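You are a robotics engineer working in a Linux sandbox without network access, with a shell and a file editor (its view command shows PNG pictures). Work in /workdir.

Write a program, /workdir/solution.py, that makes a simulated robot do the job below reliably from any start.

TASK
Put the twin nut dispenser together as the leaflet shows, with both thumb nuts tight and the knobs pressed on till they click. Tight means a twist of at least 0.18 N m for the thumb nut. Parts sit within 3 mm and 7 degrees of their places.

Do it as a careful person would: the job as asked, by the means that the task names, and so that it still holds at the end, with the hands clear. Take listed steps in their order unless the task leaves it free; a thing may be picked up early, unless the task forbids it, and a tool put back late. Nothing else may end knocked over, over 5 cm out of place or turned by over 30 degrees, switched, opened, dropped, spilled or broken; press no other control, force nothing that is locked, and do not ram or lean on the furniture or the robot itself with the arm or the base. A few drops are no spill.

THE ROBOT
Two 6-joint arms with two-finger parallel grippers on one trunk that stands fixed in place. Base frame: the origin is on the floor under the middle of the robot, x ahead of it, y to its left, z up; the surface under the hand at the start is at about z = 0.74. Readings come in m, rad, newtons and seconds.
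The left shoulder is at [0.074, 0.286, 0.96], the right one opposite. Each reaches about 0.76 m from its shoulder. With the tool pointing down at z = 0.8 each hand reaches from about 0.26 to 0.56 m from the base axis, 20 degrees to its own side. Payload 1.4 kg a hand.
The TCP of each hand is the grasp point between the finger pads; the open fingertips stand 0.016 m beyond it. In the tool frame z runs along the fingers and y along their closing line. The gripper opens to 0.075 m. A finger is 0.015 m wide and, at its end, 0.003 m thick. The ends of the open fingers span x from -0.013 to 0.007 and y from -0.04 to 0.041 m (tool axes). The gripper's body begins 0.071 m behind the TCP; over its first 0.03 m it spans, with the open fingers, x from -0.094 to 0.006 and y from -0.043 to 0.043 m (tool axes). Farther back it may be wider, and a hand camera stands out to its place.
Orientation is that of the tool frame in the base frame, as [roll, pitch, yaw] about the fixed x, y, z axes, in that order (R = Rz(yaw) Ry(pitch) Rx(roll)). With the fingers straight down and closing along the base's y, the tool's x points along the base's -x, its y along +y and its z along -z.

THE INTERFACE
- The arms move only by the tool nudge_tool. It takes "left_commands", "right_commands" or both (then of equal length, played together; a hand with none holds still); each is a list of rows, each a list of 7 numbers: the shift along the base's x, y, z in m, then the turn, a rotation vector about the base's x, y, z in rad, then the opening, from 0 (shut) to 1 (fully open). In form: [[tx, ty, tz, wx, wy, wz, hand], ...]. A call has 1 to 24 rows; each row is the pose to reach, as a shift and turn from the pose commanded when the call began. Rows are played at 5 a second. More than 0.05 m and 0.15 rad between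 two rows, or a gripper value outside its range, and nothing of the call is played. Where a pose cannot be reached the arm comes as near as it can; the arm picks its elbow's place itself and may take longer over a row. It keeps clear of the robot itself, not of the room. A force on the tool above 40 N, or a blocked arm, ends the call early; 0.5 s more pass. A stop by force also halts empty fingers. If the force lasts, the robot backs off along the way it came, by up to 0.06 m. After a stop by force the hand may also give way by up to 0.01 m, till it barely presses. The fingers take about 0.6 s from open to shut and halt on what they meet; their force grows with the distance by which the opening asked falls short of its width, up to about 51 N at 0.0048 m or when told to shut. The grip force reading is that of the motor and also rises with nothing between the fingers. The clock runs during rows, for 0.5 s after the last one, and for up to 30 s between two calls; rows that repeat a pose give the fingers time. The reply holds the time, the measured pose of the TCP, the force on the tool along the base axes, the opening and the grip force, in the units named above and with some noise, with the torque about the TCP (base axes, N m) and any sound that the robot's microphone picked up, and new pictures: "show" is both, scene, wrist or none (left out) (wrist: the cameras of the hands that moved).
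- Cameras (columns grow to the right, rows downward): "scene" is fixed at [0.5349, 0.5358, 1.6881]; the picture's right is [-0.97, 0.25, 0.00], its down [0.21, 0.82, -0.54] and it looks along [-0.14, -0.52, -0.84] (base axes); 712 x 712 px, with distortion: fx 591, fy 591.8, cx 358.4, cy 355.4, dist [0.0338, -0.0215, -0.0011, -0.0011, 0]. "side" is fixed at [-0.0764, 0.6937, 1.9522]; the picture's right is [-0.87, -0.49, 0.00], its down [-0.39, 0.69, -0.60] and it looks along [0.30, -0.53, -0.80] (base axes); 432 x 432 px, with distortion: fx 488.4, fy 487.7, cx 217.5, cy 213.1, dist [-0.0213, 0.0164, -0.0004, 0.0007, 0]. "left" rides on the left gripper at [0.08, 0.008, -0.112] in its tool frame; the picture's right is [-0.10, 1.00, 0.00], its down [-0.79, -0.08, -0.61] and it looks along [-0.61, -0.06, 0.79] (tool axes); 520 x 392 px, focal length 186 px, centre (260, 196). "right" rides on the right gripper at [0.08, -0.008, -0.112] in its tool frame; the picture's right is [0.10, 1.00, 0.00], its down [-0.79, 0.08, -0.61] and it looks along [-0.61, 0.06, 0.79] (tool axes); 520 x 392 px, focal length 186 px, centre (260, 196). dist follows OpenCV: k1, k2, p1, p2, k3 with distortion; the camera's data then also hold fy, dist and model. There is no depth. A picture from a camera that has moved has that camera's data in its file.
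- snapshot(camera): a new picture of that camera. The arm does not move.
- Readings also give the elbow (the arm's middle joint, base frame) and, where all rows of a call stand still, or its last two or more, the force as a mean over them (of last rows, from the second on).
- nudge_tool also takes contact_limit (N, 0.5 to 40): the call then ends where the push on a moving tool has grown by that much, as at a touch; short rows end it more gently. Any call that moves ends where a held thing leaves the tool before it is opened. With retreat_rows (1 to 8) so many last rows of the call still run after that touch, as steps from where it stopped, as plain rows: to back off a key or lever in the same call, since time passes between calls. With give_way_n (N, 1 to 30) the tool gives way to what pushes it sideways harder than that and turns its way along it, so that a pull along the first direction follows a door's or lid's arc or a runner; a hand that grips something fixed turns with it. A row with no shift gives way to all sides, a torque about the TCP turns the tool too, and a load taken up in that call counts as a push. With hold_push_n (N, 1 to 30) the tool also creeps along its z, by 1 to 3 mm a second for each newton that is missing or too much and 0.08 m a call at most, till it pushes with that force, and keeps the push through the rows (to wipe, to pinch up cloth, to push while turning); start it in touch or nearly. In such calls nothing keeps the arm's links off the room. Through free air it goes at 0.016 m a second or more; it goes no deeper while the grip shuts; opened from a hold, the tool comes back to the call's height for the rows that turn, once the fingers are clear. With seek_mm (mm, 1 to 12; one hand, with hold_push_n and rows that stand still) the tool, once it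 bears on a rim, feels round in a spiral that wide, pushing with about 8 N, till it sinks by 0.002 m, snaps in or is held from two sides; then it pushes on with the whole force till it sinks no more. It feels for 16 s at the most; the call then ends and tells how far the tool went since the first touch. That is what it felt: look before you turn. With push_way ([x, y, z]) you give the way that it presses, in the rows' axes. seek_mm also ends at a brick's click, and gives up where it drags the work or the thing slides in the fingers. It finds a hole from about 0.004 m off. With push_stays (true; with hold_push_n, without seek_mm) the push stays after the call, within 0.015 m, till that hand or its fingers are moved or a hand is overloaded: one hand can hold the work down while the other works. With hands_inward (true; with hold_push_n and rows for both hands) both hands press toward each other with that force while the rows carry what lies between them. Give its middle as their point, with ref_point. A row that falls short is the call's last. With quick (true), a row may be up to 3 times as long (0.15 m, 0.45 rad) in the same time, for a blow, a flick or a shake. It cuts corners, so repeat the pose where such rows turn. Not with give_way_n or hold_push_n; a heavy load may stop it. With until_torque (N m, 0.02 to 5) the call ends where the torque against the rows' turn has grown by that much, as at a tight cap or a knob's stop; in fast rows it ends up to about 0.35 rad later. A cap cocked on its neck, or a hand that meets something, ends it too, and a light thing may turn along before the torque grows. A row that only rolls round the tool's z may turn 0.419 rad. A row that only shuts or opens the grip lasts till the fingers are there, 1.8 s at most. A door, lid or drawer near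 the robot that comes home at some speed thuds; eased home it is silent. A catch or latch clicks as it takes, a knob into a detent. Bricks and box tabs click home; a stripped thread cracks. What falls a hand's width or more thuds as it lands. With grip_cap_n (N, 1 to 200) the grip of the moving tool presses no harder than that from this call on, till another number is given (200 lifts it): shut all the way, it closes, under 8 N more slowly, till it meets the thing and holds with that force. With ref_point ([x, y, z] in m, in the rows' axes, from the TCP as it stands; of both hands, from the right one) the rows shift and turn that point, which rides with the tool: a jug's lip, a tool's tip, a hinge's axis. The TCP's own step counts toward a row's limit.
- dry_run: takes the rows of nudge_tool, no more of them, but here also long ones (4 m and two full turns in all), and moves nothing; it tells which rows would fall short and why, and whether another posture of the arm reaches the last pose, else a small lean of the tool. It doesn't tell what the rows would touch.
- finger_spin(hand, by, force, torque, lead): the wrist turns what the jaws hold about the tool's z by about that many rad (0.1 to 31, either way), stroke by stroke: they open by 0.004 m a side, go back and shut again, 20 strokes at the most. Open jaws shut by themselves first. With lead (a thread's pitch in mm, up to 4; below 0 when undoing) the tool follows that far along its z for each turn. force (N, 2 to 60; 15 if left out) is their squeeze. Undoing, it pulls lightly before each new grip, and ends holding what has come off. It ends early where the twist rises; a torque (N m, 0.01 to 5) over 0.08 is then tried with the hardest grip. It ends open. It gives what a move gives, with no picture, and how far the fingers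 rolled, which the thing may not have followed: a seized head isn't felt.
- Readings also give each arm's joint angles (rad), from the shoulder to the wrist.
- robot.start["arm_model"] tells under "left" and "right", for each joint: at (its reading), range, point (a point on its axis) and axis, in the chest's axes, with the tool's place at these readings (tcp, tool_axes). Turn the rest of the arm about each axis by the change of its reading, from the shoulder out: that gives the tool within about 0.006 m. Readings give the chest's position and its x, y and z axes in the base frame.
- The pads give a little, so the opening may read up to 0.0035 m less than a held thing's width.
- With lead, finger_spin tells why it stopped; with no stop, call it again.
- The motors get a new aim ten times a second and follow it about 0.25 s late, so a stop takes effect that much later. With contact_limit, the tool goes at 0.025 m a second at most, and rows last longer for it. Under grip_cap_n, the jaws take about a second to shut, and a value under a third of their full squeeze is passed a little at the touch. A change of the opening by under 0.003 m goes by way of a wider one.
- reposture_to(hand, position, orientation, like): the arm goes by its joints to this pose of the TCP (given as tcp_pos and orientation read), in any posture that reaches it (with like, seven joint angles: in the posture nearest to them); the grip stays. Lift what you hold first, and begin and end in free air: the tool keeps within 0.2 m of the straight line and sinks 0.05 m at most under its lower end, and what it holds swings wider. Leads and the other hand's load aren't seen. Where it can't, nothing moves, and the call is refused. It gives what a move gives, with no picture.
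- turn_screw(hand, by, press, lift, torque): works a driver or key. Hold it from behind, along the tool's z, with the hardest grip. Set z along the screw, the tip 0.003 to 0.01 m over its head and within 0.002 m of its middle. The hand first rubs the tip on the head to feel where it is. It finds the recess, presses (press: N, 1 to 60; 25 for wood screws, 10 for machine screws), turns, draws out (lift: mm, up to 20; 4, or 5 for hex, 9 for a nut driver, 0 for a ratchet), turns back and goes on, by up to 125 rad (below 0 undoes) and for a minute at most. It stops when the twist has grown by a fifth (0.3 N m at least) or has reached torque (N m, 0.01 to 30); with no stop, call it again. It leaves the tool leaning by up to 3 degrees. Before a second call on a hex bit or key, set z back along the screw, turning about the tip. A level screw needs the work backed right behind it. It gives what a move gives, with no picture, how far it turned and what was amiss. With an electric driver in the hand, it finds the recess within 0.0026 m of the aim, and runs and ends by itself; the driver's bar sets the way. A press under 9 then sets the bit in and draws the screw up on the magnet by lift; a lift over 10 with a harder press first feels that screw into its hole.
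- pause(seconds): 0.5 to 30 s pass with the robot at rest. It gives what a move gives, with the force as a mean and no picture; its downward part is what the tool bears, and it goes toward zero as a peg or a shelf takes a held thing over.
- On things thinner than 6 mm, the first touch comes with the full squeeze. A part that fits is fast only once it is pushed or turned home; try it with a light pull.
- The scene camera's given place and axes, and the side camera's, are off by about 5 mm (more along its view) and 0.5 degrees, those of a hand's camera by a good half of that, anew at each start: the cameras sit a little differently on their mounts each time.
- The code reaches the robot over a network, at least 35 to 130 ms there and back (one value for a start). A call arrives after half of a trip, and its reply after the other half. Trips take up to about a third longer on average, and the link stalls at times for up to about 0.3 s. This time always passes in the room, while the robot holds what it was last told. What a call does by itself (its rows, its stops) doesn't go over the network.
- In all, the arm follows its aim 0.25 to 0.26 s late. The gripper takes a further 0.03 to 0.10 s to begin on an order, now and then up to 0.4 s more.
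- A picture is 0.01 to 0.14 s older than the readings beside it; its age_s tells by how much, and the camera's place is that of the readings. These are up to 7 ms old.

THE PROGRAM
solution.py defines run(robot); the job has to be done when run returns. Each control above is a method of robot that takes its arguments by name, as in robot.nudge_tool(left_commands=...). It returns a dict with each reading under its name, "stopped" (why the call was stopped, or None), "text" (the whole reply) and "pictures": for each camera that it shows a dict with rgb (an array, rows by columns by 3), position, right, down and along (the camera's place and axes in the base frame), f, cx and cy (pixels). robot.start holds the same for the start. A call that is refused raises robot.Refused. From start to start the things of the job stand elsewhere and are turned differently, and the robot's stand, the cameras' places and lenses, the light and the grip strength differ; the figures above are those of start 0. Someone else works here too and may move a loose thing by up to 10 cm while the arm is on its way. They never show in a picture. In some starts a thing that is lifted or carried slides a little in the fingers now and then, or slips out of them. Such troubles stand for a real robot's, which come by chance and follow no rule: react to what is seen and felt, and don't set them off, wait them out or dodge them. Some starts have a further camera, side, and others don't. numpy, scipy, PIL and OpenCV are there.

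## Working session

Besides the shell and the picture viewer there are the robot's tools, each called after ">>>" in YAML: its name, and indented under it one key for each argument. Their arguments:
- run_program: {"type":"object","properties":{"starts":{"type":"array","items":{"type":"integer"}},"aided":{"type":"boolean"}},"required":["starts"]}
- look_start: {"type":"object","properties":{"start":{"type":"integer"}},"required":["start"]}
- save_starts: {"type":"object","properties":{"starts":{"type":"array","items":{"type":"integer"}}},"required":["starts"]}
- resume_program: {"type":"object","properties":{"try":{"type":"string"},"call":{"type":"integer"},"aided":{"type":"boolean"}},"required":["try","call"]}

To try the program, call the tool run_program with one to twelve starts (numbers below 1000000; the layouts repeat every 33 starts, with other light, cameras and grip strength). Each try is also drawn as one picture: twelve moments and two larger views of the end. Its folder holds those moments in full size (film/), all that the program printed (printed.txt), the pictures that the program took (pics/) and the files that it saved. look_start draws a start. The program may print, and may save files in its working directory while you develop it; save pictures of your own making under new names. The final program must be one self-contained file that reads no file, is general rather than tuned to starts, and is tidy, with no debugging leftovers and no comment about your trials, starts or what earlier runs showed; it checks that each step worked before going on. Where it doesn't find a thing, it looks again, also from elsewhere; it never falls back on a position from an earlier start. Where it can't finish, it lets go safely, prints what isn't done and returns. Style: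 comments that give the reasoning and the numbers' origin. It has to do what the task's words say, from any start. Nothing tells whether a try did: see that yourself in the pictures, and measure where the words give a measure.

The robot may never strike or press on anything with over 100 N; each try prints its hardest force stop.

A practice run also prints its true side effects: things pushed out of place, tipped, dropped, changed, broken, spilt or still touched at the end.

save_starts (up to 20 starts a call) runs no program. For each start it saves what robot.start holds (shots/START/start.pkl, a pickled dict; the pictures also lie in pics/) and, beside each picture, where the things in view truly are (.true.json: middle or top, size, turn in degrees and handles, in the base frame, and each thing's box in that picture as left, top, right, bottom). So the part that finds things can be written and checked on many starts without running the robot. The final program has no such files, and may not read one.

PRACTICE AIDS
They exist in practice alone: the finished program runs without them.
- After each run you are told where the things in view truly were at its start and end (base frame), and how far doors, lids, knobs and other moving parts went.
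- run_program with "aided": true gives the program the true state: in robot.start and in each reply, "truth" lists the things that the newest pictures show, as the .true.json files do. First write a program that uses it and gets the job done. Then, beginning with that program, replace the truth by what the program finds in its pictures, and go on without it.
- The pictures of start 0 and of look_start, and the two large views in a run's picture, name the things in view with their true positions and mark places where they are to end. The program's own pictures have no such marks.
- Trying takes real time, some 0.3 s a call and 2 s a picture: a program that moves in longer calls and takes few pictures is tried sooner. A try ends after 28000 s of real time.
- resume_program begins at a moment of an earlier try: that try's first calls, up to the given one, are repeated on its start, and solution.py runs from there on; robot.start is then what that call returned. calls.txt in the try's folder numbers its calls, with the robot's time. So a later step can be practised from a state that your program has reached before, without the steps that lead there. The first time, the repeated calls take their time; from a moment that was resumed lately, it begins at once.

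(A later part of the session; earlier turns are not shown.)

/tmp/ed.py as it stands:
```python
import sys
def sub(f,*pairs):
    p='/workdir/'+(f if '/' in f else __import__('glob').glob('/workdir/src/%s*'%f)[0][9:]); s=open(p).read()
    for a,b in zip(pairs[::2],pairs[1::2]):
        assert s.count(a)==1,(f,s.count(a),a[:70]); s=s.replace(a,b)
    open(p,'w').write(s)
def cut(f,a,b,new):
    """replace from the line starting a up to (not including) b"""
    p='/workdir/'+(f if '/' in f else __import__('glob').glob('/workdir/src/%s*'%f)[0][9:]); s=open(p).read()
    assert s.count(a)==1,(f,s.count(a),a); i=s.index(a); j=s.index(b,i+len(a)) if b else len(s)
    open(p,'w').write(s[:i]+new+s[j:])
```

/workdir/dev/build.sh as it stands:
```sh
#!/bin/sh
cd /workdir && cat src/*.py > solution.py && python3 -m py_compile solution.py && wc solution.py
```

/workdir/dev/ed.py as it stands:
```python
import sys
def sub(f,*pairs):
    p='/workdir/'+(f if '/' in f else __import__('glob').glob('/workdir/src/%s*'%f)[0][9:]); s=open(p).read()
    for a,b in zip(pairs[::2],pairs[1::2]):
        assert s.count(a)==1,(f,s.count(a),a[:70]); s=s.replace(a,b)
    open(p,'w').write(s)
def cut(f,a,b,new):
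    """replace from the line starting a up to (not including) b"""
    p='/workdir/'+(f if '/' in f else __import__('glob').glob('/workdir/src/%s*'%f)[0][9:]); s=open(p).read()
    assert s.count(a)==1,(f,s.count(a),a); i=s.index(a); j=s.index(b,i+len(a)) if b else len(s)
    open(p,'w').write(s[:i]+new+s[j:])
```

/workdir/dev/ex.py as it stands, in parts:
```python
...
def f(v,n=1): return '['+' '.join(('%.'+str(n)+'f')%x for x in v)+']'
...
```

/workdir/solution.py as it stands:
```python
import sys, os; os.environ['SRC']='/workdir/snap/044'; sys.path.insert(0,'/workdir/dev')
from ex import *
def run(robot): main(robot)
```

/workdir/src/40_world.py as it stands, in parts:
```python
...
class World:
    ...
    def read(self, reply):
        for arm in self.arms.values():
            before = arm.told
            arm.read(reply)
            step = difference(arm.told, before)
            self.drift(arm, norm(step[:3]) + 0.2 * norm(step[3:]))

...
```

```bash
cd /workdir; cat src/60_motion.py src/70_hands.py | head -330
```

```text
# ------------------------------------------------------------------ moving

# Commands stay inside the joints' ranges, and short of the straight elbow.
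COMMANDS = np.maximum(LIMITS[:, 0] + 0.004, (-9, -9, 0.28, -9, -9, -9)), LIMITS[:, 1] - 0.004
# The joints' turn (rad) in one row at the usual speed.
PACE = np.array([0.1, 0.1, 0.13, 0.16, 0.16, 0.16])
# The most that a joint is taken to sag (rad): should the hand be blocked instead, that pushes with about 10 N.
SAG = np.array([0.06, 0.07, 0.07, 0.15, 0.15, 0.15])
SUBSETS = [np.flatnonzero([k >> j & 1 for j in range(6)]) for k in range(1, 64)]


def row_lengths(arm, q, shift, turn):
    """The tool's steps between readings q, in rows that may shift and turn by so much."""
    tools = links(arm.side, q)[5]
    shifts = np.linalg.norm(np.diff(tools[:, :3, 3], axis=0), axis=1)
    turns = Rotation.from_matrix(tools[1:, :3, :3] @ tools[:-1, :3, :3].transpose(0, 2, 1)).magnitude()
    return np.maximum(shifts / shift, turns / turn)


class Trouble(Exception):
    """A step did not work out."""


class Mover:
    """Moves the arms through readings, and keeps the world's picture up to date."""

    def __init__(self, robot, world):
        self.robot, self.world = robot, world
        self.reply, self.pictures, self.heard = robot.start, dict(robot.start["pictures"]), ""

    def send(self, commands, openings, **options):
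        """One call that plays joint commands and openings, both given arm by arm."""
        rows = {arm.name + "_commands": self.rows(arm, commands[arm], openings[arm]).tolist() for arm in commands}
        try:
            self.reply = self.robot.nudge_tool(**rows, **options)
        except self.robot.Refused as refusal:
            raise Trouble("a move was refused (%s)" % refusal)
        self.world.read(self.reply)
        self.pictures = dict(self.reply.get("pictures") or {})
        self.heard += str(self.reply.get("heard", ""))
        for arm in commands:
            arm.command, arm.opening = commands[arm][-1], openings[arm][-1]
        if self.reply["stopped"] or "out of reach" in self.reply["text"]:
            self.world.read(self.robot.pause(seconds=0.5))
            for arm in commands:
                arm.command, arm.astray, arm.balked = arm.q + arm.sag, True, (*arm.balked, arm.q)
            raise Trouble(self.reply["stopped"] or "the arm fell short")
        if any(arm.held and not arm.holds() for arm in commands):
            raise Trouble("the fingers are empty")

    @staticmethod
    def rows(arm, commands, openings):
        tools = links(arm.side, np.vstack([arm.command, *commands]))[5]
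        steps = np.array([difference(T, tools[0]) for T in tools])
        for before, step in zip(steps, steps[1:]):
            # Past half a turn, the rotation vector has to grow on instead of flipping over.
            if before[3:] @ step[3:] < -4:
                step[3:] *= 1 - 2 * np.pi / norm(step[3:])
        return np.c_[steps[1:], np.clip(np.asarray(openings) / OPEN, 0, 1)]

    def play(self, arm, commands, openings=None, show="none", **options):
        """Plays joint commands, in as many calls as they need."""
        scale = 3 if options.get("quick") else 1
        openings = np.broadcast_to(arm.opening if openings is None else openings, len(commands))
        commands = np.vstack([arm.command, *np.clip(commands, *COMMANDS)])
        parts = np.ceil(row_lengths(arm, commands, 0.048 * scale, 0.146 * scale) + 1e-9).astype(int)
        commands = np.vstack([np.linspace(a, b, n + 1)[1:] for a, b, n in zip(commands, commands[1:], parts)])
        openings = np.repeat(openings, parts)
        while len(commands):
            # Rotation vectors lie the farther apart the longer they are.
            turns = self.rows(arm, commands[:24], openings[:24])[:, 3:6]
            long = np.linalg.norm(np.diff(turns, axis=0), axis=1) > 0.149 * scale
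            count = long.argmax() + 1 if long.any() else len(turns)
            if 8 < count < len(commands) < count + 3:
                count -= 3
            shown = show if count == len(commands) else "none"
            self.send({arm: commands[:count]}, {arm: openings[:count]}, show=shown, **options)
            commands, openings = commands[count:], openings[count:]

    @staticmethod
    def paced(arm, stations, speed):
        """Readings row by row along straight lines between the stations; speed is a share of the most allowed."""
        fine = np.vstack([between(a, b, 0.02) for a, b in zip(stations, stations[1:])])
        steps = np.maximum(row_lengths(arm, fine, 0.036, 0.105), (abs(np.diff(fine, axis=0)) / PACE).max(1))
        time = np.r_[0, np.cumsum(steps / speed + 1e-9)]
        # The first and the last row are the shorter, to ease the arm in and out.
        count = int(np.ceil(time[-1] + (time[-1] > 1.5)))
        weights = np.ones(count)
        weights[[0, -1]] = 0.5 if count > 2 else 1
        ticks = np.cumsum(weights) / weights.sum() * time[-1]
        return np.array([np.interp(ticks, time, joint) for joint in fine.T]).T

    @staticmethod
    def led(arm, path):
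        """Commands for a path of readings: each joint's leads by its friction, in the way that it has to go."""
        commands, place, ways = [], arm.q.copy(), np.zeros(6)
        for q in path:
            moving = abs(q - place) > 1.5e-3
            ways, place = np.where(moving, np.sign(q - place), ways), np.where(moving, q, place)
            commands.append(place + ways * arm.band + arm.sag + arm.load)
        return np.array(commands)

    @staticmethod
    def learn(arm, ways):
        """A joint that came to rest in free air, going one way, shows its sag plus or minus its friction."""
        for j in np.flatnonzero(ways):
            h = np.array([1, ways[j]])
            miss = np.clip(arm.command[j] - arm.q[j] - arm.sag[j] - ways[j] * arm.band[j], -2 * BAND[j], 2 * BAND[j])
            # A miss of twice the friction cannot be put down to that: the sag has changed with the posture.
            P = arm.doubt[j] + np.diag([0.12 if abs(miss) < 2 * BAND[j] else 0.5, 0.08]) ** 2 * BAND[j] ** 2
            gain = P @ h / (h @ P @ h + SCATTER[j] ** 2)
            arm.sag[j] = np.clip(arm.sag[j] + gain[0] * miss, -SAG[j], SAG[j])
            arm.band[j] = np.clip(arm.band[j] + gain[1] * miss, 0.5 * BAND[j], 1.8 * BAND[j])
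            arm.doubt[j] = P - np.outer(gain, h @ P)

    def follow(self, arm, stations, speed=1.0, free=True, **options):
        path = np.vstack([arm.q, self.paced(arm, [arm.q, *stations], speed)])
        commands = self.led(arm, path[1:])
        # A picture is a little older than the readings, so the arm has to be at rest before it.
        self.play(arm, np.vstack([commands, commands[-1]]) if "show" in options else commands, **options)
        last = path[-1] - path[-2]
        self.learn(arm, free * np.sign(last) * (abs(last) > 1.5e-3))

    def regain(self, arm):
        """Finds the commanded pose again: swung to and fro, the joints trail it by as much one way as the other."""
        middle, lags = np.clip(arm.command, LIMITS[:, 0] + 0.12, LIMITS[:, 1] - 0.12), []
        for way in 1, -1, 1, -1, 1:
            self.play(arm, middle + way * np.outer((0, 0.02, 0.035), (1, -1, 1, -1, 1, 1)))
            lags.append(arm.command - arm.q)
        arm.command, arm.sag, arm.astray = arm.command - np.mean(lags[1:], 0), np.zeros(6), False

    def line(self, arm, *goals, speed=0.4, **options):
        """Takes the tool straight through true poses."""
        legs = zip([arm.pose(), *goals], goals)
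        poses = [nudged(a, difference(b, a) * t) for a, b in legs for t in np.linspace(0.2, 1, 5)]
        self.follow(arm, np.clip(arm.solve(np.array(poses))[0], *COMMANDS), speed, **options)

    def steer(self, arm, goal, held, slack, stroke=None, gap=0.0, tries=4):
        """Takes a pose that rides on the tool (held) to within slack of a goal; tells how far from it that was.

        A joint that moves stops a little off its aim, so only those joints move that mend more than they spoil.
        With a stroke (joint turns), it is the end of that stroke that counts, and the pose waits a gap above it."""
        first = None
        for _ in range(tries):
            pose = arm.pose() @ held
            J, M = arm.steering(pose), np.eye(6)
            if stroke is not None:
                M[:, 2] = -(J @ stroke) / (J @ stroke)[2]
                M[2, 2] = 1
            miss = M @ step_of(inverse(goal) @ pose) - (0, 0, gap, 0, 0, 0)
            first = norm(miss[:3]) if first is None else first
            miss, J = miss / slack, M @ J / slack[:, None]
            best, change = miss @ miss - 0.5, np.zeros(6)
            for joints in SUBSETS:
                A = J[:, joints]
                turn = np.linalg.solve(A.T @ A + np.eye(len(joints)) * 60, -A.T @ miss)
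                cost = np.sum((miss + A @ turn) ** 2) + np.sum((A * SCATTER[joints]) ** 2) + 60 * turn @ turn
                if cost < best:
                    best, change = cost, turn @ np.eye(6)[joints]
            if miss @ miss < 1.5 or abs(change).max() < 1.5e-3:
                break
            self.follow(arm, [arm.q + change], 0.3)
        return first

    def travel(self, arm, goal, opening=None, **options):
        """Takes the tool to a true pose, round all that stands in the way."""
        load = (arm.held.kind, arm.held.local) if arm.held else None
        stations, lack = route(Room(self.world, arm), arm.q, arm.solve(goal)[0], max(arm.width, opening or 0), load)
        if lack > 0.018:
            raise Trouble("no free way for the %s arm" % arm.name)
        # A slower arm cuts its corners less.
        self.follow(arm, stations, 1 - 0.6 * ramp(lack, 0.003, 0.012), openings=opening, **options)

    def withdraw(self, arm, distance=0.045, **options):
        """Takes the open fingers away from what they held, along the clearest line."""
        T, room = arm.pose(), Room(self.world, arm)
        ways = [way / norm(way) for way in (EZ, EZ - T[:3, 2], -T[:3, 2], 0.01 * EZ - T[:3, 2] * (1, 1, 0))]

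        def worth(way):
            q, spare = arm.solve(np.array([shifted(T, t * distance * way) for t in (0.2, 0.4, 0.7, 1)]))
            return np.minimum(room.clearance(q, arm.width), 0.01).sum() - 0.02 * min(strain(q, spare).max() / 4, 1)

        self.line(arm, shifted(T, distance * max(ways, key=worth)), speed=0.5, **options)

    def both(self, goals, **options):
        """Takes the two empty hands straight to their goals, high over the table."""
        ends = {arm: angles(arm.side, goal)[0] for arm, goal in zip(self.world.arms.values(), goals)}
        count = max(len(self.paced(arm, [arm.q, q], 1)) for arm, q in ends.items())
        commands = {arm: self.led(arm, np.linspace(arm.q, q, count + 1)[1:]) for arm, q in ends.items()}
        for rows in np.array_split(np.arange(count), 1 + count // 22):
            self.send({arm: commands[arm][rows] for arm in ends}, {arm: [OPEN] * len(rows) for arm in ends},
                      **(options if rows[-1] == count - 1 else {"show": "none"}))

    def fingers(self, arm, opening, **options):
        self.play(arm, [arm.command], opening, **options)


# ------------------------------------------------------------------ taking and placing parts

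# For each part: the squeeze (N); how near (mm, along its x and y) it is brought to its seat before it is let in,
# which is a little under half of what the seat and its chamfers catch; and the rounds of feeling for the seat,
# which are few where that is loose itself.
HANDLING = {STAND: (200,), CUP: (15, 1.0, 1.0, 3), PLATE: (38, 0.8, 0.8, 4), NUT: (30, 0.7, 0.7, 6),
            HOUSING: (25, 1.1, 1.1, 6), WHEEL: (18, 1.4, 0.8, 3), KNOB: (38, 0.8, 0.8, 3), HOPPER: (25, 1.1, 1.1, 4),
            **dict.fromkeys(LIDS, (25, 1.2, 1.2, 3)), **dict.fromkeys(TICKETS, (10, 0.7, 0.9, 4))}
GAP = 4 * MM


class Hands(Eyes):
    def approach(self, arm, body, grip):
        """Brings the open fingers round a part, having seen from just above it that it is still there."""
        def above(margin):
            T = body.pose() @ grip.T
            top = apply(body.pose(), body.kind.mesh.points)[:, 2].max()
            return shifted(T, (max(top - apply(T, (0, 0, 0.016))[2], 0) + margin) * EZ + out)

        # One finger has to go in by the opening of a hopper that lies on its side, or under a leaning lid.
        out = 0.03 * body.pose()[:3, :3] @ grip.up * (body.toppled() and (body.kind in LIDS or grip.width < 3 * MM))
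        self.use(arm)
        expected, lost = body.middle(), self.world.missing()
        self.travel(arm, above(0.025), grip.opening, show="wrist")
        quality = self.look(arm.name, body).get(body, 1)
        if quality < (0.25 if body.parent else 0.55 * credit(body.middle(), body.refuted)) and body.kind not in TICKETS:
            self.world.refute(body)
        if self.world.missing() != lost:
            self.world.discover(self.view, 0.55)
            raise Trouble("something has been moved")
        if self.world.review(self.view, body) or norm(body.middle() - expected) > 0.02:
            raise Trouble("the %s lies otherwise than it seemed" % body.kind.name)
        goal = body.pose() @ grip.T
        for _ in range(2):
            self.line(arm, above(0.008))
            self.steer(arm, above(0.008), np.eye(4), spread((3, 2.5, 4), 4), tries=2)
            self.line(arm, shifted(goal, out), goal)
            self.steer(arm, goal, np.eye(4), spread((2, 3, 1.8), 3), tries=3)
            if norm((goal - arm.pose())[:3, 3]) < 8 * MM:
                return
        self.withdraw(arm)
        self.world.stir(body)
        arm.astray = True
        raise Trouble("the fingers do not get round the " + body.kind.name)

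    def shut(self, arm, body, grip, harder=0):
        self.fingers(arm, 0, grip_cap_n=HANDLING[body.kind][0] + harder)
        if abs(arm.width - grip.width) > min(4 * MM, 0.6 * grip.width):
            self.world.stir(body)
            if not body.parent or arm.width < 0.3 * grip.width and body.kind not in TICKETS:
                self.world.refute(body)
            raise Trouble("the fingers missed the " + body.kind.name)

    def pick(self, arm, body, grip):
        self.approach(arm, body, grip)
        self.shut(arm, body, grip, 0.6 * HANDLING[body.kind][0] * (body.toppled() and body.kind in (HOPPER, HOUSING)))
        body.source = body.parent and Seat(body.kind, body.parent, body.local, 10)
        self.world.take(arm, body, grip)
        # A hard grip flings what slips from it, so a light part is carried with little more than it needs.
        light = body.kind not in (PLATE, HOPPER) and not body.toppled() and not body.source
        self.line(arm, shifted(arm.pose(), 0.035 * (body.source.pose()[:3, 2] if body.source else EZ)), show="wrist",
                  **({"grip_cap_n": 11} if light else {}))
        self.watch(arm, 0.2)

    def watch(self, arm, slide, *others):
        """Looks at the held part, which may have slid a little."""
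        self.world.stir(arm.held, slide)
        return self.look(arm.name, arm.held, *others).get(arm.held, 1)

    def let_go(self, arm, opening):
        """Opens the fingers once the arm has stopped pushing."""
        arm.held, arm.load = None, np.zeros(6)
        self.play(arm, [arm.q + arm.sag] * 2, [0, opening])
        # Fingers that still squeeze have caught something else between their roots, and would carry it off.
        while arm.squeeze > 5 and arm.opening + MM < arm.width < OPEN - 4 * MM:
            self.fingers(arm, min(arm.width + 0.01, OPEN))

    def put_down(self, arm, pose):
        body = arm.held
        self.travel(arm, shifted(pose, 0.025 * EZ) @ inverse(body.local), show="wrist")
        self.watch(arm, 0.3)
        self.line(arm, shifted(pose, -3 * MM * EZ) @ inverse(body.local), speed=0.25, free=False)
        place = shifted(pose, (body.pose() - pose)[:3, 3] * (1, 1, 0))
        self.let_go(arm, arm.grip.ajar)
        self.world.lay(body, place, 3, 3)
        body.trust = self.world.SEEN
        self.withdraw(arm, show="wrist")
        if self.look(arm.name, body).get(body, 1) < 0.4:
            self.world.mislay(body)

    def draw(self, arm, body, pose, drag):
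        """Sets the hopper in the hand over a body, at this pose, and draws the body over the table with it."""
        hopper, expected = arm.held, body.middle()
        self.travel(arm, shifted(pose, 0.035 * EZ) @ inverse(hopper.local), show="wrist")
        self.watch(arm, 0.3, body)
        pose = shifted(pose, (body.middle() - expected) * (1, 1, 0))
        for shift in 0.028 * EZ, *np.linspace(0 * drag, drag, 2 + int(norm(drag) / 0.04)):
            self.line(arm, shifted(pose, shift) @ inverse(hopper.local), speed=0.3)
            self.steer(arm, shifted(pose, shift), hopper.local, spread((3, 3, 2), 3), tries=2)
        # The body trails at the hopper's wall.
        self.world.lay(body, shifted(body.pose(), drag * (1 - 0.015 / norm(drag))), 12, 0)
        self.line(arm, shifted(arm.pose(), 0.045 * EZ))

    @staticmethod
    def aim(arm, seat, height):
        """The tool's pose that holds its part this far out of the seat."""
        return seat.pose() @ frame(height * EZ) @ inverse(arm.held.local)

    def awry(self, arm, seat):
        """Whether the held part has swung so far between the pads that the hand has no room at this seat."""
        cost = posture_cost(Room(self.world, arm, other_arm=False), self.aim(arm, seat, 0)[None], [0 * EZ], arm.width)
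        return norm(step_of(arm.held.local @ arm.grip.T)[3:]) > 12 * DEG and np.isinf(cost[0])

    @staticmethod
    def stroke(arm):
        """The joints' turns that take the held part a metre along its z. A joint that moves stops a little off its
        aim and spoils what it has been steered to, so as few take part as keep the stroke fairly straight.
        Upward, the shoulder does it alone."""
        pose = arm.held.pose()
        J, weights = arm.steering(pose), np.array([1, 1, 30, 0.05, 0.05, 0.05])

        def plan(joints):
            A = J[:, joints] * weights[:, None]
            turn = np.linalg.solve(A.T @ A + 1e-4 * np.eye(len(joints)), A[2]) @ np.eye(6)[joints]
            turn /= (J @ turn)[2]
            scatter = (J[:2] - np.outer(J[:2] @ turn, J[2]))[:, joints] * SCATTER[joints]
            return norm(np.r_[scatter.ravel(), 2 * MM * J[:2] @ turn, 0.3 * MM * J[3:5] @ turn]), turn

        return min(map(plan, [[1]] if pose[2, 2] > 0.7 else SUBSETS), key=lambda entry: entry[0])[1]

    def line_up(self, arm, seat, stroke, aside):
```

```bash
cd /workdir/dev; python3 - <<'E'
from ed import sub
sub('10','''import cv2
import numpy as np
''','''import os

# The matrices are small: more threads would only use up processor time, which also passes in the room.
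os.environ["OPENBLAS_NUM_THREADS"] = os.environ["OMP_NUM_THREADS"] = "1"

import cv2
import numpy as np
''')
E
cd /workdir; mkdir -p snap/045 && cp src/*.py snap/045/; dev/build.sh; cp solution.py snap/solution_045.py
python3 - <<'E'
import symtable,builtins,ast
src=open('/workdir/solution.py').read()
top=symtable.symtable(src,'s','exec'); G={s.get_name() for s in top.get_symbols() if s.is_assigned() or s.is_imported() or s.is_namespace()}
used=set()
def walk(t):
    for s in t.get_symbols():
        if s.is_global() and s.is_referenced():
            used.add(s.get_name())
            if s.get_name() not in G and not hasattr(builtins,s.get_name()): print('UNDEF',t.get_name(),s.get_name())
    for c in t.get_children(): walk(c)
walk(top); print('unused',G-used)
T=ast.parse(src); attrs={n.attr for n in ast.walk(T) if isinstance(n,ast.Attribute)}
print('unused methods',[f.name for c in T.body if isinstance(c,ast.ClassDef) for f in c.body if isinstance(f,ast.FunctionDef) and f.name not in attrs and f.name!='__init__'])
print(max(map(len,src.splitlines())))
E
grep -nE "open\(|truth|pickle|print\(" solution.py | cut -c1-150; ls runs | sed 's/.*start//' | sort -n | uniq | awk '$1>=350' | tr '\n' ' '; nproc
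```

```text
  2750  19055 146032 solution.py
unused {'run', 'k'}
unused methods []
124
1414:def footprint(kind, pose):
1718:        others = KDTree(np.vstack([footprint(b.kind, b.pose()) for b in self.world.bodies if b is not self.body]))
1723:                spots = free_spots(self.world, others, footprint(kind, T), taboo)
2729:                print("Setback: %s." % trouble)
2739:                print("While clearing up: %s." % trouble)
2747:        print("The dispenser is put together.")
2749:        print("Not finished: %s. Still to do: %s." % (trouble, ", ".join(seat.kind.name for seat in job.undone())))
2
```

>>> run_program:
  starts: [400,401,402,403,404,405,406,407,408,409,410,411]
  aided: false

```text
start 400: the program ran to its end; ended at 1112 s after 523 calls; force stops 0; side effects: none; picture: runs/045_start400/film.png
truly, at the start (base frame, m): dispenser stand middle [0.554, 0.062, 0.795], turned -114.0 degrees; bridge plate middle [0.386, 0.112, 0.745], turned 95.0 degrees; catch cup middle [0.532, 0.279, 0.761], turned 180.0 degrees; wheel housing middle [0.395, 0.295, 0.771], turned -84.0 degrees; paddle wheel middle [0.494, 0.362, 0.758], turned -109.0 degrees; hopper middle [0.602, 0.434, 0.794], turned -84.0 degrees; red hopper lid middle [0.401, 0.527, 0.754], turned 132.0 degrees; red price ticket middle [0.624, -0.236, 0.769], turned -101.0 degrees; catch cup middle [0.509, -0.175, 0.761], turned 159.0 degrees; wheel housing middle [0.694, -0.449, 0.771], turned 155.0 degrees; paddle wheel middle [0.478, -0.281, 0.758], turned -119.0 degrees; hopper middle [0.606, -0.335, 0.794], turned -91.0 degrees; green hopper lid middle [0.553, -0.447, 0.754], turned -116.0 degrees; green price ticket middle [0.641, -0.151, 0.769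], turned -101.0 degrees; thumb nut middle [0.376, 0.387, 0.748], turned 0.0 degrees; wheel knob middle [0.637, 0.279, 0.749], turned 147.0 degrees
truly, at the end (base frame, m): dispenser stand middle [0.554, 0.062, 0.795], turned -114.0 degrees; bridge plate middle [0.565, 0.057, 0.833], turned 66.0 degrees; catch cup middle [0.585, 0.1, 0.777], turned 154.0 degrees; wheel housing middle [0.584, 0.1, 0.846], turned -114.0 degrees; paddle wheel middle [0.578, 0.104, 0.864], turned -114.0 degrees; hopper middle [0.584, 0.1, 0.924], turned -114.0 degrees; red hopper lid middle [0.584, 0.101, 0.984], turned 66.0 degrees; red price ticket middle [0.532, 0.124, 0.777], turned -114.0 degrees; catch cup middle [0.546, 0.013, 0.777], turned -166.0 degrees; wheel housing middle [0.545, 0.013, 0.846], turned -114.0 degrees; paddle wheel middle [0.539, 0.016, 0.864], turned -114.0 degrees; hopper middle [0.544, 0.013, 0.924], turned -114.0 degrees; green hopper lid middle [0.544, 0.013, 0.984], turned -114.0 degrees; green price ticket middle [0.493, 0.036, 0.777], turned -114.0 degrees; thumb nut middle [0.612, 0.165, 0.846], turned -61.0 degrees; wheel knob middle [0.549, 0.117, 0.864], turned -114.0 degrees
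Setback: something has been moved.
Setback: stopped in row 8 (left hand): the held thing left the tool; the commanded pose is now the measured one.
The dispenser is put together.

start 401: the program ran to its end; ended at 906 s after 422 calls; force stops 0; side effects: none; picture: runs/045_start401/film.png
truly, at the start (base frame, m): dispenser stand middle [0.484, -0.001, 0.795], turned -94.0 degrees; bridge plate middle [0.357, -0.022, 0.745], turned -91.0 degrees; catch cup middle [0.456, 0.341, 0.761], turned -114.0 degrees; wheel housing middle [0.571, 0.192, 0.771], turned 122.0 degrees; paddle wheel middle [0.475, 0.241, 0.758], turned -95.0 degrees; hopper middle [0.301, 0.169, 0.794], turned 89.0 degrees; red hopper lid middle [0.481, 0.48, 0.754], turned 98.0 degrees; red price ticket middle [0.69, -0.351, 0.769], turned -76.0 degrees; catch cup middle [0.365, -0.2, 0.761], turned -90.0 degrees; wheel housing middle [0.377, -0.277, 0.771], turned -73.0 degrees; paddle wheel middle [0.466, -0.218, 0.758], turned -81.0 degrees; hopper middle [0.49, -0.368, 0.794], turned 1.0 degrees; green hopper lid middle [0.377, -0.406, 0.754], turned 59.0 degrees; green price ticket middle [0.669, -0.268, 0.769], turned -76.0 degrees; thumb nut middle [0.608, 0.033, 0.748], turned -29.0 degrees; wheel knob middle [0.392, 0.465, 0.749], turned 138.0 degrees
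truly, at the end (base frame, m): dispenser stand middle [0.484, -0.001, 0.795], turned -94.0 degrees; bridge plate middle [0.495, -0.002, 0.833], turned -94.0 degrees; catch cup middle [0.5, 0.046, 0.777], turned -148.0 degrees; wheel housing middle [0.498, 0.046, 0.846], turned 86.0 degrees; paddle wheel middle [0.49, 0.046, 0.864], turned -94.0 degrees; hopper middle [0.498, 0.045, 0.924], turned 86.0 degrees; red hopper lid middle [0.498, 0.045, 0.984], turned 85.0 degrees; red price ticket middle [0.442, 0.05, 0.777], turned -94.0 degrees; catch cup middle [0.494, -0.049, 0.777], turned -124.0 degrees; wheel housing middle [0.492, -0.049, 0.846], turned -94.0 degrees; paddle wheel middle [0.483, -0.049, 0.864], turned -94.0 degrees; hopper middle [0.492, -0.049, 0.924], turned 86.0 degrees; green hopper lid middle [0.492, -0.048, 0.984], turned 86.0 degrees; green price ticket middle [0.433, -0.046, 0.777], turned -94.0 degrees; thumb nut middle [0.503, 0.116, 0.846], turned -99.0 degrees; wheel knob middle [0.451, -0.047, 0.864], turned -94.0 degrees
The dispenser is put together.

start 402: the program ran to its end; ended at 1266 s after 610 calls; force stops 0; side effects: none; picture: runs/045_start402/film.png
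truly, at the start (base frame, m): dispenser stand middle [0.554, 0.15, 0.795], turned -90.0 degrees; bridge plate middle [0.418, 0.031, 0.745], turned -91.0 degrees; catch cup middle [0.608, 0.387, 0.761], turned 127.0 degrees; wheel housing middle [0.432, 0.55, 0.771], turned 3.0 degrees; paddle wheel middle [0.436, 0.314, 0.758], turned -63.0 degrees; hopper middle [0.613, 0.54, 0.794], turned -45.0 degrees; red hopper lid middle [0.377, 0.631, 0.754], turned 0.0 degrees; red price ticket middle [0.671, -0.214, 0.769], turned -93.0 degrees; catch cup middle [0.376, -0.221, 0.761], turned -74.0 degrees; wheel housing middle [0.57, -0.24, 0.771], turned -165.0 degrees; paddle wheel middle [0.518, -0.112, 0.758], turned -56.0 degrees; hopper middle [0.663, -0.319, 0.794], turned -107.0 degrees; green hopper lid middle [0.485, -0.363, 0.754], turned -75.0 degrees; green price ticket middle [0.675, -0.128, 0.769], turned -93.0 degrees; thumb nut middle [0.514, 0.377, 0.748], turned -102.0 degrees; wheel knob middle [0.653, 0.129, 0.749], turned 17.0 degrees
truly, at the end (base frame, m): dispenser stand middle [0.553, 0.15, 0.795], turned -90.0 degrees; bridge plate middle [0.564, 0.151, 0.833], turned -90.0 degrees; catch cup middle [0.566, 0.197, 0.777], turned 113.0 degrees; wheel housing middle [0.564, 0.198, 0.846], turned -90.0 degrees; paddle wheel middle [0.555, 0.199, 0.864], turned -90.0 degrees; hopper middle [0.564, 0.198, 0.924], turned -90.0 degrees; red hopper lid middle [0.565, 0.198, 0.984], turned -90.0 degrees; red price ticket middle [0.509, 0.197, 0.777], turned -91.0 degrees; catch cup middle [0.566, 0.102, 0.777], turned -29.0 degrees; wheel housing middle [0.564, 0.102, 0.846], turned -90.0 degrees; hopper middle [0.565, 0.102, 0.924], turned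 -90.0 degrees; green hopper lid middle [0.565, 0.103, 0.984], turned -90.0 degrees; green price ticket middle [0.506, 0.102, 0.777], turned -90.0 degrees; thumb nut middle [0.565, 0.268, 0.846], turned -142.0 degrees; wheel knob middle [0.523, 0.199, 0.864], turned -90.0 degrees; thumb nut middle [0.565, 0.032, 0.846], turned -88.0 degrees
Setback: stopped in row 5 (left hand): the held thing left the tool; the commanded pose is now the measured one.
Setback: the red lid lies otherwise than it seemed.
The dispenser is put together.

start 403: the program ran to its end; ended at 1517 s after 691 calls; force stops 0; side effects: none; picture: runs/045_start403/film.png
truly, at the start (base frame, m): dispenser stand middle [0.407, -0.341, 0.795], turned -90.0 degrees; bridge plate middle [0.285, -0.3, 0.745], turned -94.0 degrees; catch cup middle [0.306, 0.144, 0.761], turned 80.0 degrees; wheel housing middle [0.211, -0.235, 0.771], turned 90.0 degrees; paddle wheel middle [0.414, 0.002, 0.758], turned -55.0 degrees; hopper middle [0.531, -0.009, 0.794], turned -50.0 degrees; red hopper lid middle [0.244, 0.039, 0.754], turned -63.0 degrees; red price ticket middle [0.497, -0.615, 0.769], turned -85.0 degrees; catch cup middle [0.295, -0.547, 0.761], turned 16.0 degrees; wheel housing middle [0.235, -0.642, 0.771], turned 169.0 degrees; paddle wheel middle [0.384, -0.524, 0.758], turned -85.0 degrees; hopper middle [0.313, -0.805, 0.794], turned -157.0 degrees; green hopper lid middle [0.486, -0.743, 0.754], turned -27.0 degrees; green price ticket middle [0.489, -0.529, 0.769], turned -85.0 degrees; thumb nut middle [0.265, -0.125, 0.748], turned -157.0 degrees; wheel knob middle [0.197, -0.122, 0.749], turned 167.0 degrees
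truly, at the end (base frame, m): dispenser stand middle [0.407, -0.341, 0.795], turned -90.0 degrees; bridge plate middle [0.42, -0.342, 0.833], turned -90.0 degrees; catch cup middle [0.419, -0.39, 0.777], turned 4.0 degrees; wheel housing middle [0.419, -0.294, 0.846], turned 90.0 degrees; paddle wheel middle [0.413, -0.389, 0.864], turned -90.0 degrees; hopper middle [0.42, -0.389, 0.924], turned -90.0 degrees; red hopper lid middle [0.419, -0.293, 0.984], turned -90.0 degrees; red price ticket middle [0.364, -0.293, 0.777], turned -90.0 degrees; catch cup middle [0.42, -0.293, 0.777], turned 62.0 degrees; wheel housing middle [0.42, -0.389, 0.846], turned -90.0 degrees; paddle wheel middle [0.411, -0.293, 0.864], turned -91.0 degrees; hopper middle [0.419, -0.293, 0.924], turned -90.0 degrees; green hopper lid middle [0.421, -0.389, 0.984], turned -90.0 degrees; green price ticket middle [0.364, -0.389, 0.777], turned -90.0 degrees; thumb nut middle [0.419, -0.223, 0.846], turned 171.0 degrees; wheel knob middle [0.379, -0.293, 0.864], turned 89.0 degrees
The dispenser is put together.

start 404: the program ran to its end; ended at 1121 s after 506 calls; force stops 0; side effects: none; picture: runs/045_start404/film.png
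truly, at the start (base frame, m): dispenser stand middle [0.595, -0.038, 0.795], turned -82.0 degrees; bridge plate middle [0.416, -0.049, 0.745], turned -96.0 degrees; catch cup middle [0.613, 0.339, 0.761], turned -11.0 degrees; wheel housing middle [0.619, 0.226, 0.771], turned 2.0 degrees; paddle wheel middle [0.559, 0.148, 0.758], turned -92.0 degrees; hopper middle [0.447, 0.458, 0.794], turned -28.0 degrees; red hopper lid middle [0.395, 0.191, 0.754], turned 1.0 degrees; red price ticket middle [0.668, -0.389, 0.769], turned -69.0 degrees; catch cup middle [0.45, -0.285, 0.761], turned -101.0 degrees; wheel housing middle [0.585, -0.488, 0.771], turned -128.0 degrees; paddle wheel middle [0.537, -0.335, 0.758], turned -79.0 degrees; hopper middle [0.468, -0.551, 0.794], turned 84.0 degrees; green hopper lid middle [0.416, -0.387, 0.754], turned 127.0 degrees; green price ticket middle [0.637, -0.309, 0.769], turned -69.0 degrees; thumb nut middle [0.645, 0.153, 0.748], turned 70.0 degrees; wheel knob middle [0.383, 0.269, 0.749], turned -144.0 degrees
truly, at the end (base frame, m): dispenser stand middle [0.595, -0.038, 0.795], turned -82.0 degrees; bridge plate middle [0.605, -0.036, 0.833], turned -82.0 degrees; catch cup middle [0.601, 0.011, 0.777], turned -63.0 degrees; wheel housing middle [0.599, 0.012, 0.846], turned -83.0 degrees; paddle wheel middle [0.592, 0.011, 0.864], turned -82.0 degrees; hopper middle [0.6, 0.011, 0.924], turned -83.0 degrees; red hopper lid middle [0.6, 0.011, 0.984], turned 98.0 degrees; red price ticket middle [0.544, 0.004, 0.777], turned -82.0 degrees; catch cup middle [0.614, -0.084, 0.777], turned -93.0 degrees; wheel housing middle [0.612, -0.083, 0.846], turned -82.0 degrees; paddle wheel middle [0.604, -0.084, 0.864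], turned -83.0 degrees; hopper middle [0.613, -0.083, 0.924], turned 98.0 degrees; green hopper lid middle [0.613, -0.083, 0.984], turned 98.0 degrees; green price ticket middle [0.556, -0.092, 0.777], turned -83.0 degrees; thumb nut middle [0.59, 0.08, 0.846], turned -8.0 degrees; wheel knob middle [0.573, -0.088, 0.864], turned 97.0 degrees
Setback: the paddle wheel lies otherwise than it seemed.
The dispenser is put together.

start 405: the program ran to its end; ended at 1012 s after 462 calls; force stops 0; side effects: none; picture: runs/045_start405/film.png
truly, at the start (base frame, m): dispenser stand middle [0.465, 0.039, 0.795], turned -85.0 degrees; bridge plate middle [0.311, 0.102, 0.745], turned -81.0 degrees; catch cup middle [0.446, 0.387, 0.761], turned 88.0 degrees; wheel housing middle [0.575, 0.447, 0.771], turned 12.0 degrees; paddle wheel middle [0.345, 0.347, 0.758], turned -92.0 degrees; hopper middle [0.539, 0.302, 0.794], turned 120.0 degrees; red hopper lid middle [0.393, 0.515, 0.754], turned -6.0 degrees; red price ticket middle [0.629, -0.316, 0.769], turned -69.0 degrees; catch cup middle [0.258, -0.22, 0.761], turned 164.0 degrees; wheel housing middle [0.34, -0.358, 0.771], turned -140.0 degrees; paddle wheel middle [0.42, -0.255, 0.758], turned -96.0 degrees; hopper middle [0.518, -0.428, 0.794], turned -55.0 degrees; green hopper lid middle [0.311, -0.112, 0.754], turned -70.0 degrees; green price ticket middle [0.598, -0.236, 0.769], turned -69.0 degrees; thumb nut middle [0.266, 0.345, 0.748], turned -47.0 degrees; wheel knob middle [0.451, 0.279, 0.749], turned 30.0 degrees
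truly, at the end (base frame, m): dispenser stand middle [0.465, 0.039, 0.795], turned -85.0 degrees; bridge plate middle [0.476, 0.04, 0.833], turned -85.0 degrees; wheel housing middle [0.472, 0.088, 0.846], turned -87.0 degrees; paddle wheel middle [0.463, 0.088, 0.864], turned -86.0 degrees; hopper middle [0.472, 0.089, 0.924], turned 93.0 degrees; red hopper lid middle [0.472, 0.089, 0.984], turned -87.0 degrees; red price ticket middle [0.416, 0.083, 0.777], turned -86.0 degrees; catch cup middle [0.48, -0.007, 0.777], turned -86.0 degrees; wheel housing middle [0.479, -0.007, 0.846], turned -86.0 degrees; paddle wheel middle [0.471, -0.008, 0.864], turned -86.0 degrees; hopper middle [0.48, -0.007, 0.924], turned -86.0 degrees; green hopper lid middle [0.48, -0.007, 0.984], turned -86.0 degrees; green price ticket middle [0.424, -0.012, 0.777], turned -86.0 degrees; thumb nut middle [0.467, 0.157, 0.846], turned 176.0 degrees; wheel knob middle [0.44, -0.01, 0.864], turned -86.0 degrees; thumb nut middle [0.486, -0.078, 0.846], turned 141.0 degrees
The dispenser is put together.

start 406: the program ran to its end; ended at 1023 s after 462 calls; force stops 0; side effects: none; picture: runs/045_start406/film.png
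truly, at the start (base frame, m): dispenser stand middle [0.487, -0.041, 0.795], turned -89.0 degrees; bridge plate middle [0.343, 0.017, 0.745], turned -99.0 degrees; catch cup middle [0.634, 0.336, 0.761], turned 101.0 degrees; wheel housing middle [0.363, 0.295, 0.771], turned -165.0 degrees; paddle wheel middle [0.509, 0.193, 0.758], turned -74.0 degrees; hopper middle [0.585, 0.449, 0.794], turned -34.0 degrees; red hopper lid middle [0.618, 0.223, 0.754], turned 8.0 degrees; red price ticket middle [0.634, -0.398, 0.769], turned -82.0 degrees; catch cup middle [0.412, -0.39, 0.761], turned -151.0 degrees; wheel housing middle [0.539, -0.248, 0.771], turned -148.0 degrees; paddle wheel middle [0.337, -0.244, 0.758], turned -105.0 degrees; hopper middle [0.504, -0.543, 0.794], turned -82.0 degrees; green hopper lid middle [0.401, -0.494, 0.754], turned 138.0 degrees; green price ticket middle [0.622, -0.313, 0.769], turned -82.0 degrees; thumb nut middle [0.288, 0.348, 0.748], turned 67.0 degrees; wheel knob middle [0.586, 0.08, 0.749], turned 29.0 degrees
truly, at the end (base frame, m): dispenser stand middle [0.486, -0.041, 0.795], turned -89.0 degrees; bridge plate middle [0.498, -0.041, 0.833], turned -89.0 degrees; catch cup middle [0.498, 0.007, 0.777], turned 12.0 degrees; wheel housing middle [0.498, 0.006, 0.846], turned -90.0 degrees; paddle wheel middle [0.491, 0.006, 0.864], turned -90.0 degrees; hopper middle [0.498, 0.006, 0.924], turned -90.0 degrees; red hopper lid middle [0.498, 0.007, 0.984], turned -90.0 degrees; red price ticket middle [0.438, 0.006, 0.777], turned -89.0 degrees; catch cup middle [0.498, -0.089, 0.777], turned -104.0 degrees; wheel housing middle [0.499, -0.089, 0.846], turned -90.0 degrees; paddle wheel middle [0.492, -0.089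, 0.864], turned -89.0 degrees; hopper middle [0.499, -0.089, 0.924], turned -90.0 degrees; green hopper lid middle [0.5, -0.089, 0.984], turned 90.0 degrees; green price ticket middle [0.442, -0.09, 0.777], turned -88.0 degrees; thumb nut middle [0.496, 0.078, 0.846], turned -71.0 degrees; wheel knob middle [0.459, 0.006, 0.864], turned -90.0 degrees
Setback: stopped in row 5 (left hand): the held thing left the tool; the commanded pose is now the measured one.
The dispenser is put together.

start 407: the program ran to its end; ended at 1006 s after 461 calls; force stops 0; side effects: none; picture: runs/045_start407/film.png
truly, at the start (base frame, m): dispenser stand middle [0.501, 0.061, 0.795], turned -94.0 degrees; bridge plate middle [0.353, 0.011, 0.745], turned 93.0 degrees; catch cup middle [0.54, 0.282, 0.761], turned -50.0 degrees; wheel housing middle [0.326, 0.336, 0.771], turned 11.0 degrees; paddle wheel middle [0.444, 0.411, 0.758], turned -91.0 degrees; hopper middle [0.551, 0.599, 0.794], turned -44.0 degrees; red hopper lid middle [0.332, 0.522, 0.754], turned -72.0 degrees; red price ticket middle [0.6, -0.215, 0.769], turned -73.0 degrees; catch cup middle [0.377, -0.38, 0.761], turned 77.0 degrees; wheel housing middle [0.643, -0.397, 0.771], turned -43.0 degrees; paddle wheel middle [0.436, -0.177, 0.758], turned -61.0 degrees; hopper middle [0.479, -0.313, 0.794], turned -69.0 degrees; green hopper lid middle [0.705, -0.26, 0.754], turned 144.0 degrees; green price ticket middle [0.574, -0.133, 0.769], turned -73.0 degrees; thumb nut middle [0.575, 0.504, 0.748], turned -26.0 degrees; wheel knob middle [0.537, 0.38, 0.749], turned 109.0 degrees
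truly, at the end (base frame, m): dispenser stand middle [0.501, 0.062, 0.795], turned -94.0 degrees; bridge plate middle [0.512, 0.061, 0.833], turned 86.0 degrees; catch cup middle [0.515, 0.109, 0.777], turned -68.0 degrees; wheel housing middle [0.515, 0.109, 0.846], turned 86.0 degrees; paddle wheel middle [0.506, 0.11, 0.864], turned -94.0 degrees; hopper middle [0.515, 0.109, 0.924], turned -94.0 degrees; red hopper lid middle [0.516, 0.109, 0.984], turned -94.0 degrees; red price ticket middle [0.459, 0.113, 0.777], turned -94.0 degrees; catch cup middle [0.51, 0.014, 0.777], turned 133.0 degrees; wheel housing middle [0.508, 0.013, 0.846], turned -94.0 degrees; paddle wheel middle [0.499, 0.013, 0.864], turned -94.0 degrees; hopper middle [0.509, 0.013, 0.924], turned -94.0 degrees; green hopper lid middle [0.509, 0.014, 0.984], turned 86.0 degrees; green price ticket middle [0.452, 0.017, 0.777], turned -95.0 degrees; thumb nut middle [0.504, -0.057, 0.846], turned 171.0 degrees; wheel knob middle [0.468, 0.016, 0.864], turned -94.0 degrees
The dispenser is put together.

start 408: the program ran to its end; ended at 1226 s after 591 calls; force stops 0; side effects: none; picture: runs/045_start408/film.png
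truly, at the start (base frame, m): dispenser stand middle [0.572, 0.05, 0.795], turned -81.0 degrees; bridge plate middle [0.436, 0.027, 0.745], turned -87.0 degrees; catch cup middle [0.349, 0.121, 0.761], turned -69.0 degrees; wheel housing middle [0.675, 0.36, 0.771], turned -18.0 degrees; paddle wheel middle [0.388, 0.276, 0.758], turned -89.0 degrees; hopper middle [0.616, 0.537, 0.794], turned 178.0 degrees; red hopper lid middle [0.402, 0.481, 0.754], turned 74.0 degrees; red price ticket middle [0.678, -0.327, 0.769], turned -97.0 degrees; catch cup middle [0.424, -0.227, 0.761], turned 132.0 degrees; wheel housing middle [0.509, -0.163, 0.771], turned -105.0 degrees; paddle wheel middle [0.541, -0.246, 0.758], turned -90.0 degrees; hopper middle [0.553, -0.342, 0.794], turned -113.0 degrees; green hopper lid middle [0.417, -0.368, 0.754], turned -19.0 degrees; green price ticket middle [0.688, -0.242, 0.769], turned -97.0 degrees; thumb nut middle [0.485, 0.384, 0.748], turned 20.0 degrees; wheel knob middle [0.584, 0.337, 0.749], turned -155.0 degrees
truly, at the end (base frame, m): dispenser stand middle [0.572, 0.05, 0.795], turned -81.0 degrees; bridge plate middle [0.583, 0.052, 0.833], turned -81.0 degrees; catch cup middle [0.577, 0.099, 0.777], turned -31.0 degrees; wheel housing middle [0.575, 0.099, 0.846], turned -82.0 degrees; paddle wheel middle [0.569, 0.099, 0.864], turned -82.0 degrees; hopper middle [0.575, 0.1, 0.924], turned 98.0 degrees; red hopper lid middle [0.576, 0.1, 0.984], turned 98.0 degrees; red price ticket middle [0.519, 0.09, 0.777], turned -80.0 degrees; catch cup middle [0.592, 0.006, 0.777], turned 126.0 degrees; wheel housing middle [0.591, 0.004, 0.846], turned -82.0 degrees; paddle wheel middle [0.583, 0.003, 0.864], turned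 -82.0 degrees; hopper middle [0.591, 0.004, 0.924], turned -83.0 degrees; green hopper lid middle [0.591, 0.004, 0.984], turned -83.0 degrees; green price ticket middle [0.535, -0.005, 0.777], turned -81.0 degrees; thumb nut middle [0.564, 0.168, 0.846], turned -53.0 degrees; wheel knob middle [0.552, -0.001, 0.864], turned 98.0 degrees
Setback: stopped in row 8 (right hand): the held thing left the tool; the commanded pose is now the measured one.
The dispenser is put together.

start 409: the program ran to its end; ended at 1392 s after 644 calls; force stops 0; side effects: none; picture: runs/045_start409/film.png
truly, at the start (base frame, m): dispenser stand middle [0.495, 0.1, 0.795], turned -90.0 degrees; bridge plate middle [0.357, -0.01, 0.745], turned 106.0 degrees; catch cup middle [0.664, 0.444, 0.761], turned -12.0 degrees; wheel housing middle [0.371, 0.31, 0.771], turned 152.0 degrees; paddle wheel middle [0.537, 0.351, 0.758], turned -107.0 degrees; hopper middle [0.506, 0.583, 0.794], turned -91.0 degrees; red hopper lid middle [0.325, 0.465, 0.754], turned -104.0 degrees; red price ticket middle [0.594, -0.236, 0.769], turned -89.0 degrees; catch cup middle [0.398, -0.198, 0.761], turned -111.0 degrees; wheel housing middle [0.388, -0.282, 0.771], turned -104.0 degrees; paddle wheel middle [0.503, -0.123, 0.758], turned -92.0 degrees; hopper middle [0.448, -0.404, 0.794], turned 143.0 degrees; green hopper lid middle [0.682, -0.34, 0.754], turned -46.0 degrees; green price ticket middle [0.592, -0.15, 0.769], turned -89.0 degrees; thumb nut middle [0.311, 0.159, 0.748], turned -177.0 degrees; wheel knob middle [0.419, 0.462, 0.749], turned -42.0 degrees
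truly, at the end (base frame, m): dispenser stand middle [0.495, 0.1, 0.795], turned -91.0 degrees; bridge plate middle [0.506, 0.101, 0.833], turned 89.0 degrees; wheel housing middle [0.506, 0.149, 0.846], turned 89.0 degrees; paddle wheel middle [0.498, 0.149, 0.864], turned -90.0 degrees; hopper middle [0.505, 0.053, 0.924], turned -90.0 degrees; red hopper lid middle [0.507, 0.148, 0.984], turned -92.0 degrees; red price ticket middle [0.447, 0.148, 0.777], turned -91.0 degrees; catch cup middle [0.507, 0.053, 0.777], turned -97.0 degrees; wheel housing middle [0.505, 0.053, 0.846], turned -90.0 degrees; paddle wheel middle [0.498, 0.053, 0.864], turned -90.0 degrees; hopper middle [0.506, 0.149, 0.924], turned 88.0 degrees; green hopper lid middle [0.506, 0.052, 0.984], turned -90.0 degrees; green price ticket middle [0.446, 0.053, 0.777], turned -91.0 degrees; thumb nut middle [0.507, 0.218, 0.846], turned 157.0 degrees; wheel knob middle [0.467, 0.053, 0.864], turned 90.0 degrees; thumb nut middle [0.505, -0.018, 0.846], turned 102.0 degrees
Setback: stopped in row 9 (left hand): the held thing left the tool; the commanded pose is now the measured one.
Setback: stopped in row 20 (left hand): the held thing left the tool; the commanded pose is now the measured one.
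Setback: stopped in row 8 (left hand): the held thing left the tool; the commanded pose is now the measured one.
The dispenser is put together.

start 410: the program ran to its end; ended at 1003 s after 450 calls; force stops 0; side effects: none; picture: runs/045_start410/film.png
truly, at the start (base frame, m): dispenser stand middle [0.491, -0.091, 0.795], turned -90.0 degrees; bridge plate middle [0.341, -0.041, 0.745], turned -82.0 degrees; catch cup middle [0.364, 0.27, 0.761], turned 21.0 degrees; wheel housing middle [0.522, 0.145, 0.771], turned 111.0 degrees; paddle wheel middle [0.497, 0.263, 0.758], turned -96.0 degrees; hopper middle [0.717, 0.287, 0.794], turned 122.0 degrees; red hopper lid middle [0.519, 0.446, 0.754], turned -135.0 degrees; red price ticket middle [0.583, -0.44, 0.769], turned -88.0 degrees; catch cup middle [0.361, -0.261, 0.761], turned -23.0 degrees; wheel housing middle [0.396, -0.568, 0.771], turned -107.0 degrees; paddle wheel middle [0.489, -0.304, 0.758], turned -68.0 degrees; hopper middle [0.488, -0.473, 0.794], turned 14.0 degrees; green hopper lid middle [0.332, -0.396, 0.754], turned 50.0 degrees; green price ticket middle [0.579, -0.354, 0.769], turned -88.0 degrees; thumb nut middle [0.418, 0.183, 0.748], turned 18.0 degrees; wheel knob middle [0.382, 0.132, 0.749], turned -165.0 degrees
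truly, at the end (base frame, m): dispenser stand middle [0.492, -0.091, 0.795], turned -90.0 degrees; bridge plate middle [0.503, -0.092, 0.833], turned -90.0 degrees; catch cup middle [0.505, -0.043, 0.777], turned -39.0 degrees; wheel housing middle [0.503, -0.043, 0.846], turned 89.0 degrees; paddle wheel middle [0.494, -0.043, 0.864], turned -92.0 degrees; hopper middle [0.503, -0.043, 0.924], turned 90.0 degrees; red hopper lid middle [0.503, -0.042, 0.984], turned -90.0 degrees; red price ticket middle [0.447, -0.042, 0.777], turned -90.0 degrees; catch cup middle [0.502, -0.138, 0.777], turned -23.0 degrees; wheel housing middle [0.503, -0.139, 0.846], turned -90.0 degrees; paddle wheel middle [0.496, -0.139, 0.864], turned -90.0 degrees; hopper middle [0.504, -0.139, 0.924], turned 90.0 degrees; green hopper lid middle [0.504, -0.138, 0.984], turned 90.0 degrees; green price ticket middle [0.447, -0.138, 0.777], turned -90.0 degrees; thumb nut middle [0.504, 0.027, 0.846], turned -50.0 degrees; wheel knob middle [0.463, -0.042, 0.864], turned 88.0 degrees
The dispenser is put together.

start 411: the program ran to its end; ended at 1073 s after 463 calls; force stops 0; side effects: none; picture: runs/045_start411/film.png
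truly, at the start (base frame, m): dispenser stand middle [0.536, 0.164, 0.795], turned -95.0 degrees; bridge plate middle [0.425, 0.05, 0.745], turned -90.0 degrees; catch cup middle [0.348, 0.117, 0.761], turned -149.0 degrees; wheel housing middle [0.663, 0.487, 0.771], turned 109.0 degrees; paddle wheel middle [0.58, 0.348, 0.758], turned -83.0 degrees; hopper middle [0.689, 0.338, 0.794], turned 99.0 degrees; red hopper lid middle [0.386, 0.372, 0.754], turned 125.0 degrees; red price ticket middle [0.605, -0.27, 0.769], turned -110.0 degrees; catch cup middle [0.482, -0.199, 0.761], turned 33.0 degrees; wheel housing middle [0.528, -0.444, 0.771], turned 81.0 degrees; paddle wheel middle [0.506, -0.107, 0.758], turned -81.0 degrees; hopper middle [0.645, -0.452, 0.794], turned -11.0 degrees; green hopper lid middle [0.475, -0.35, 0.754], turned 3.0 degrees; green price ticket middle [0.635, -0.189, 0.769], turned -110.0 degrees; thumb nut middle [0.417, 0.548, 0.748], turned -104.0 degrees; wheel knob middle [0.649, 0.175, 0.749], turned 126.0 degrees
truly, at the end (base frame, m): dispenser stand middle [0.536, 0.164, 0.795], turned -95.0 degrees; bridge plate middle [0.547, 0.162, 0.833], turned -95.0 degrees; catch cup middle [0.552, 0.211, 0.777], turned -124.0 degrees; wheel housing middle [0.551, 0.211, 0.846], turned 85.0 degrees; paddle wheel middle [0.541, 0.211, 0.864], turned -95.0 degrees; hopper middle [0.551, 0.211, 0.924], turned 85.0 degrees; red hopper lid middle [0.552, 0.211, 0.984], turned 85.0 degrees; red price ticket middle [0.495, 0.216, 0.777], turned -95.0 degrees; catch cup middle [0.545, 0.116, 0.777], turned 57.0 degrees; wheel housing middle [0.542, 0.115, 0.846], turned 85.0 degrees; paddle wheel middle [0.534, 0.116, 0.864], turned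 -94.0 degrees; hopper middle [0.542, 0.115, 0.924], turned 85.0 degrees; green hopper lid middle [0.542, 0.115, 0.984], turned 85.0 degrees; green price ticket middle [0.484, 0.12, 0.777], turned -95.0 degrees; thumb nut middle [0.557, 0.281, 0.846], turned 159.0 degrees; wheel knob middle [0.503, 0.118, 0.864], turned 86.0 degrees
Setback: something has been moved.
Setback: the bridge plate lies otherwise than it seemed.
The dispenser is put together.
```

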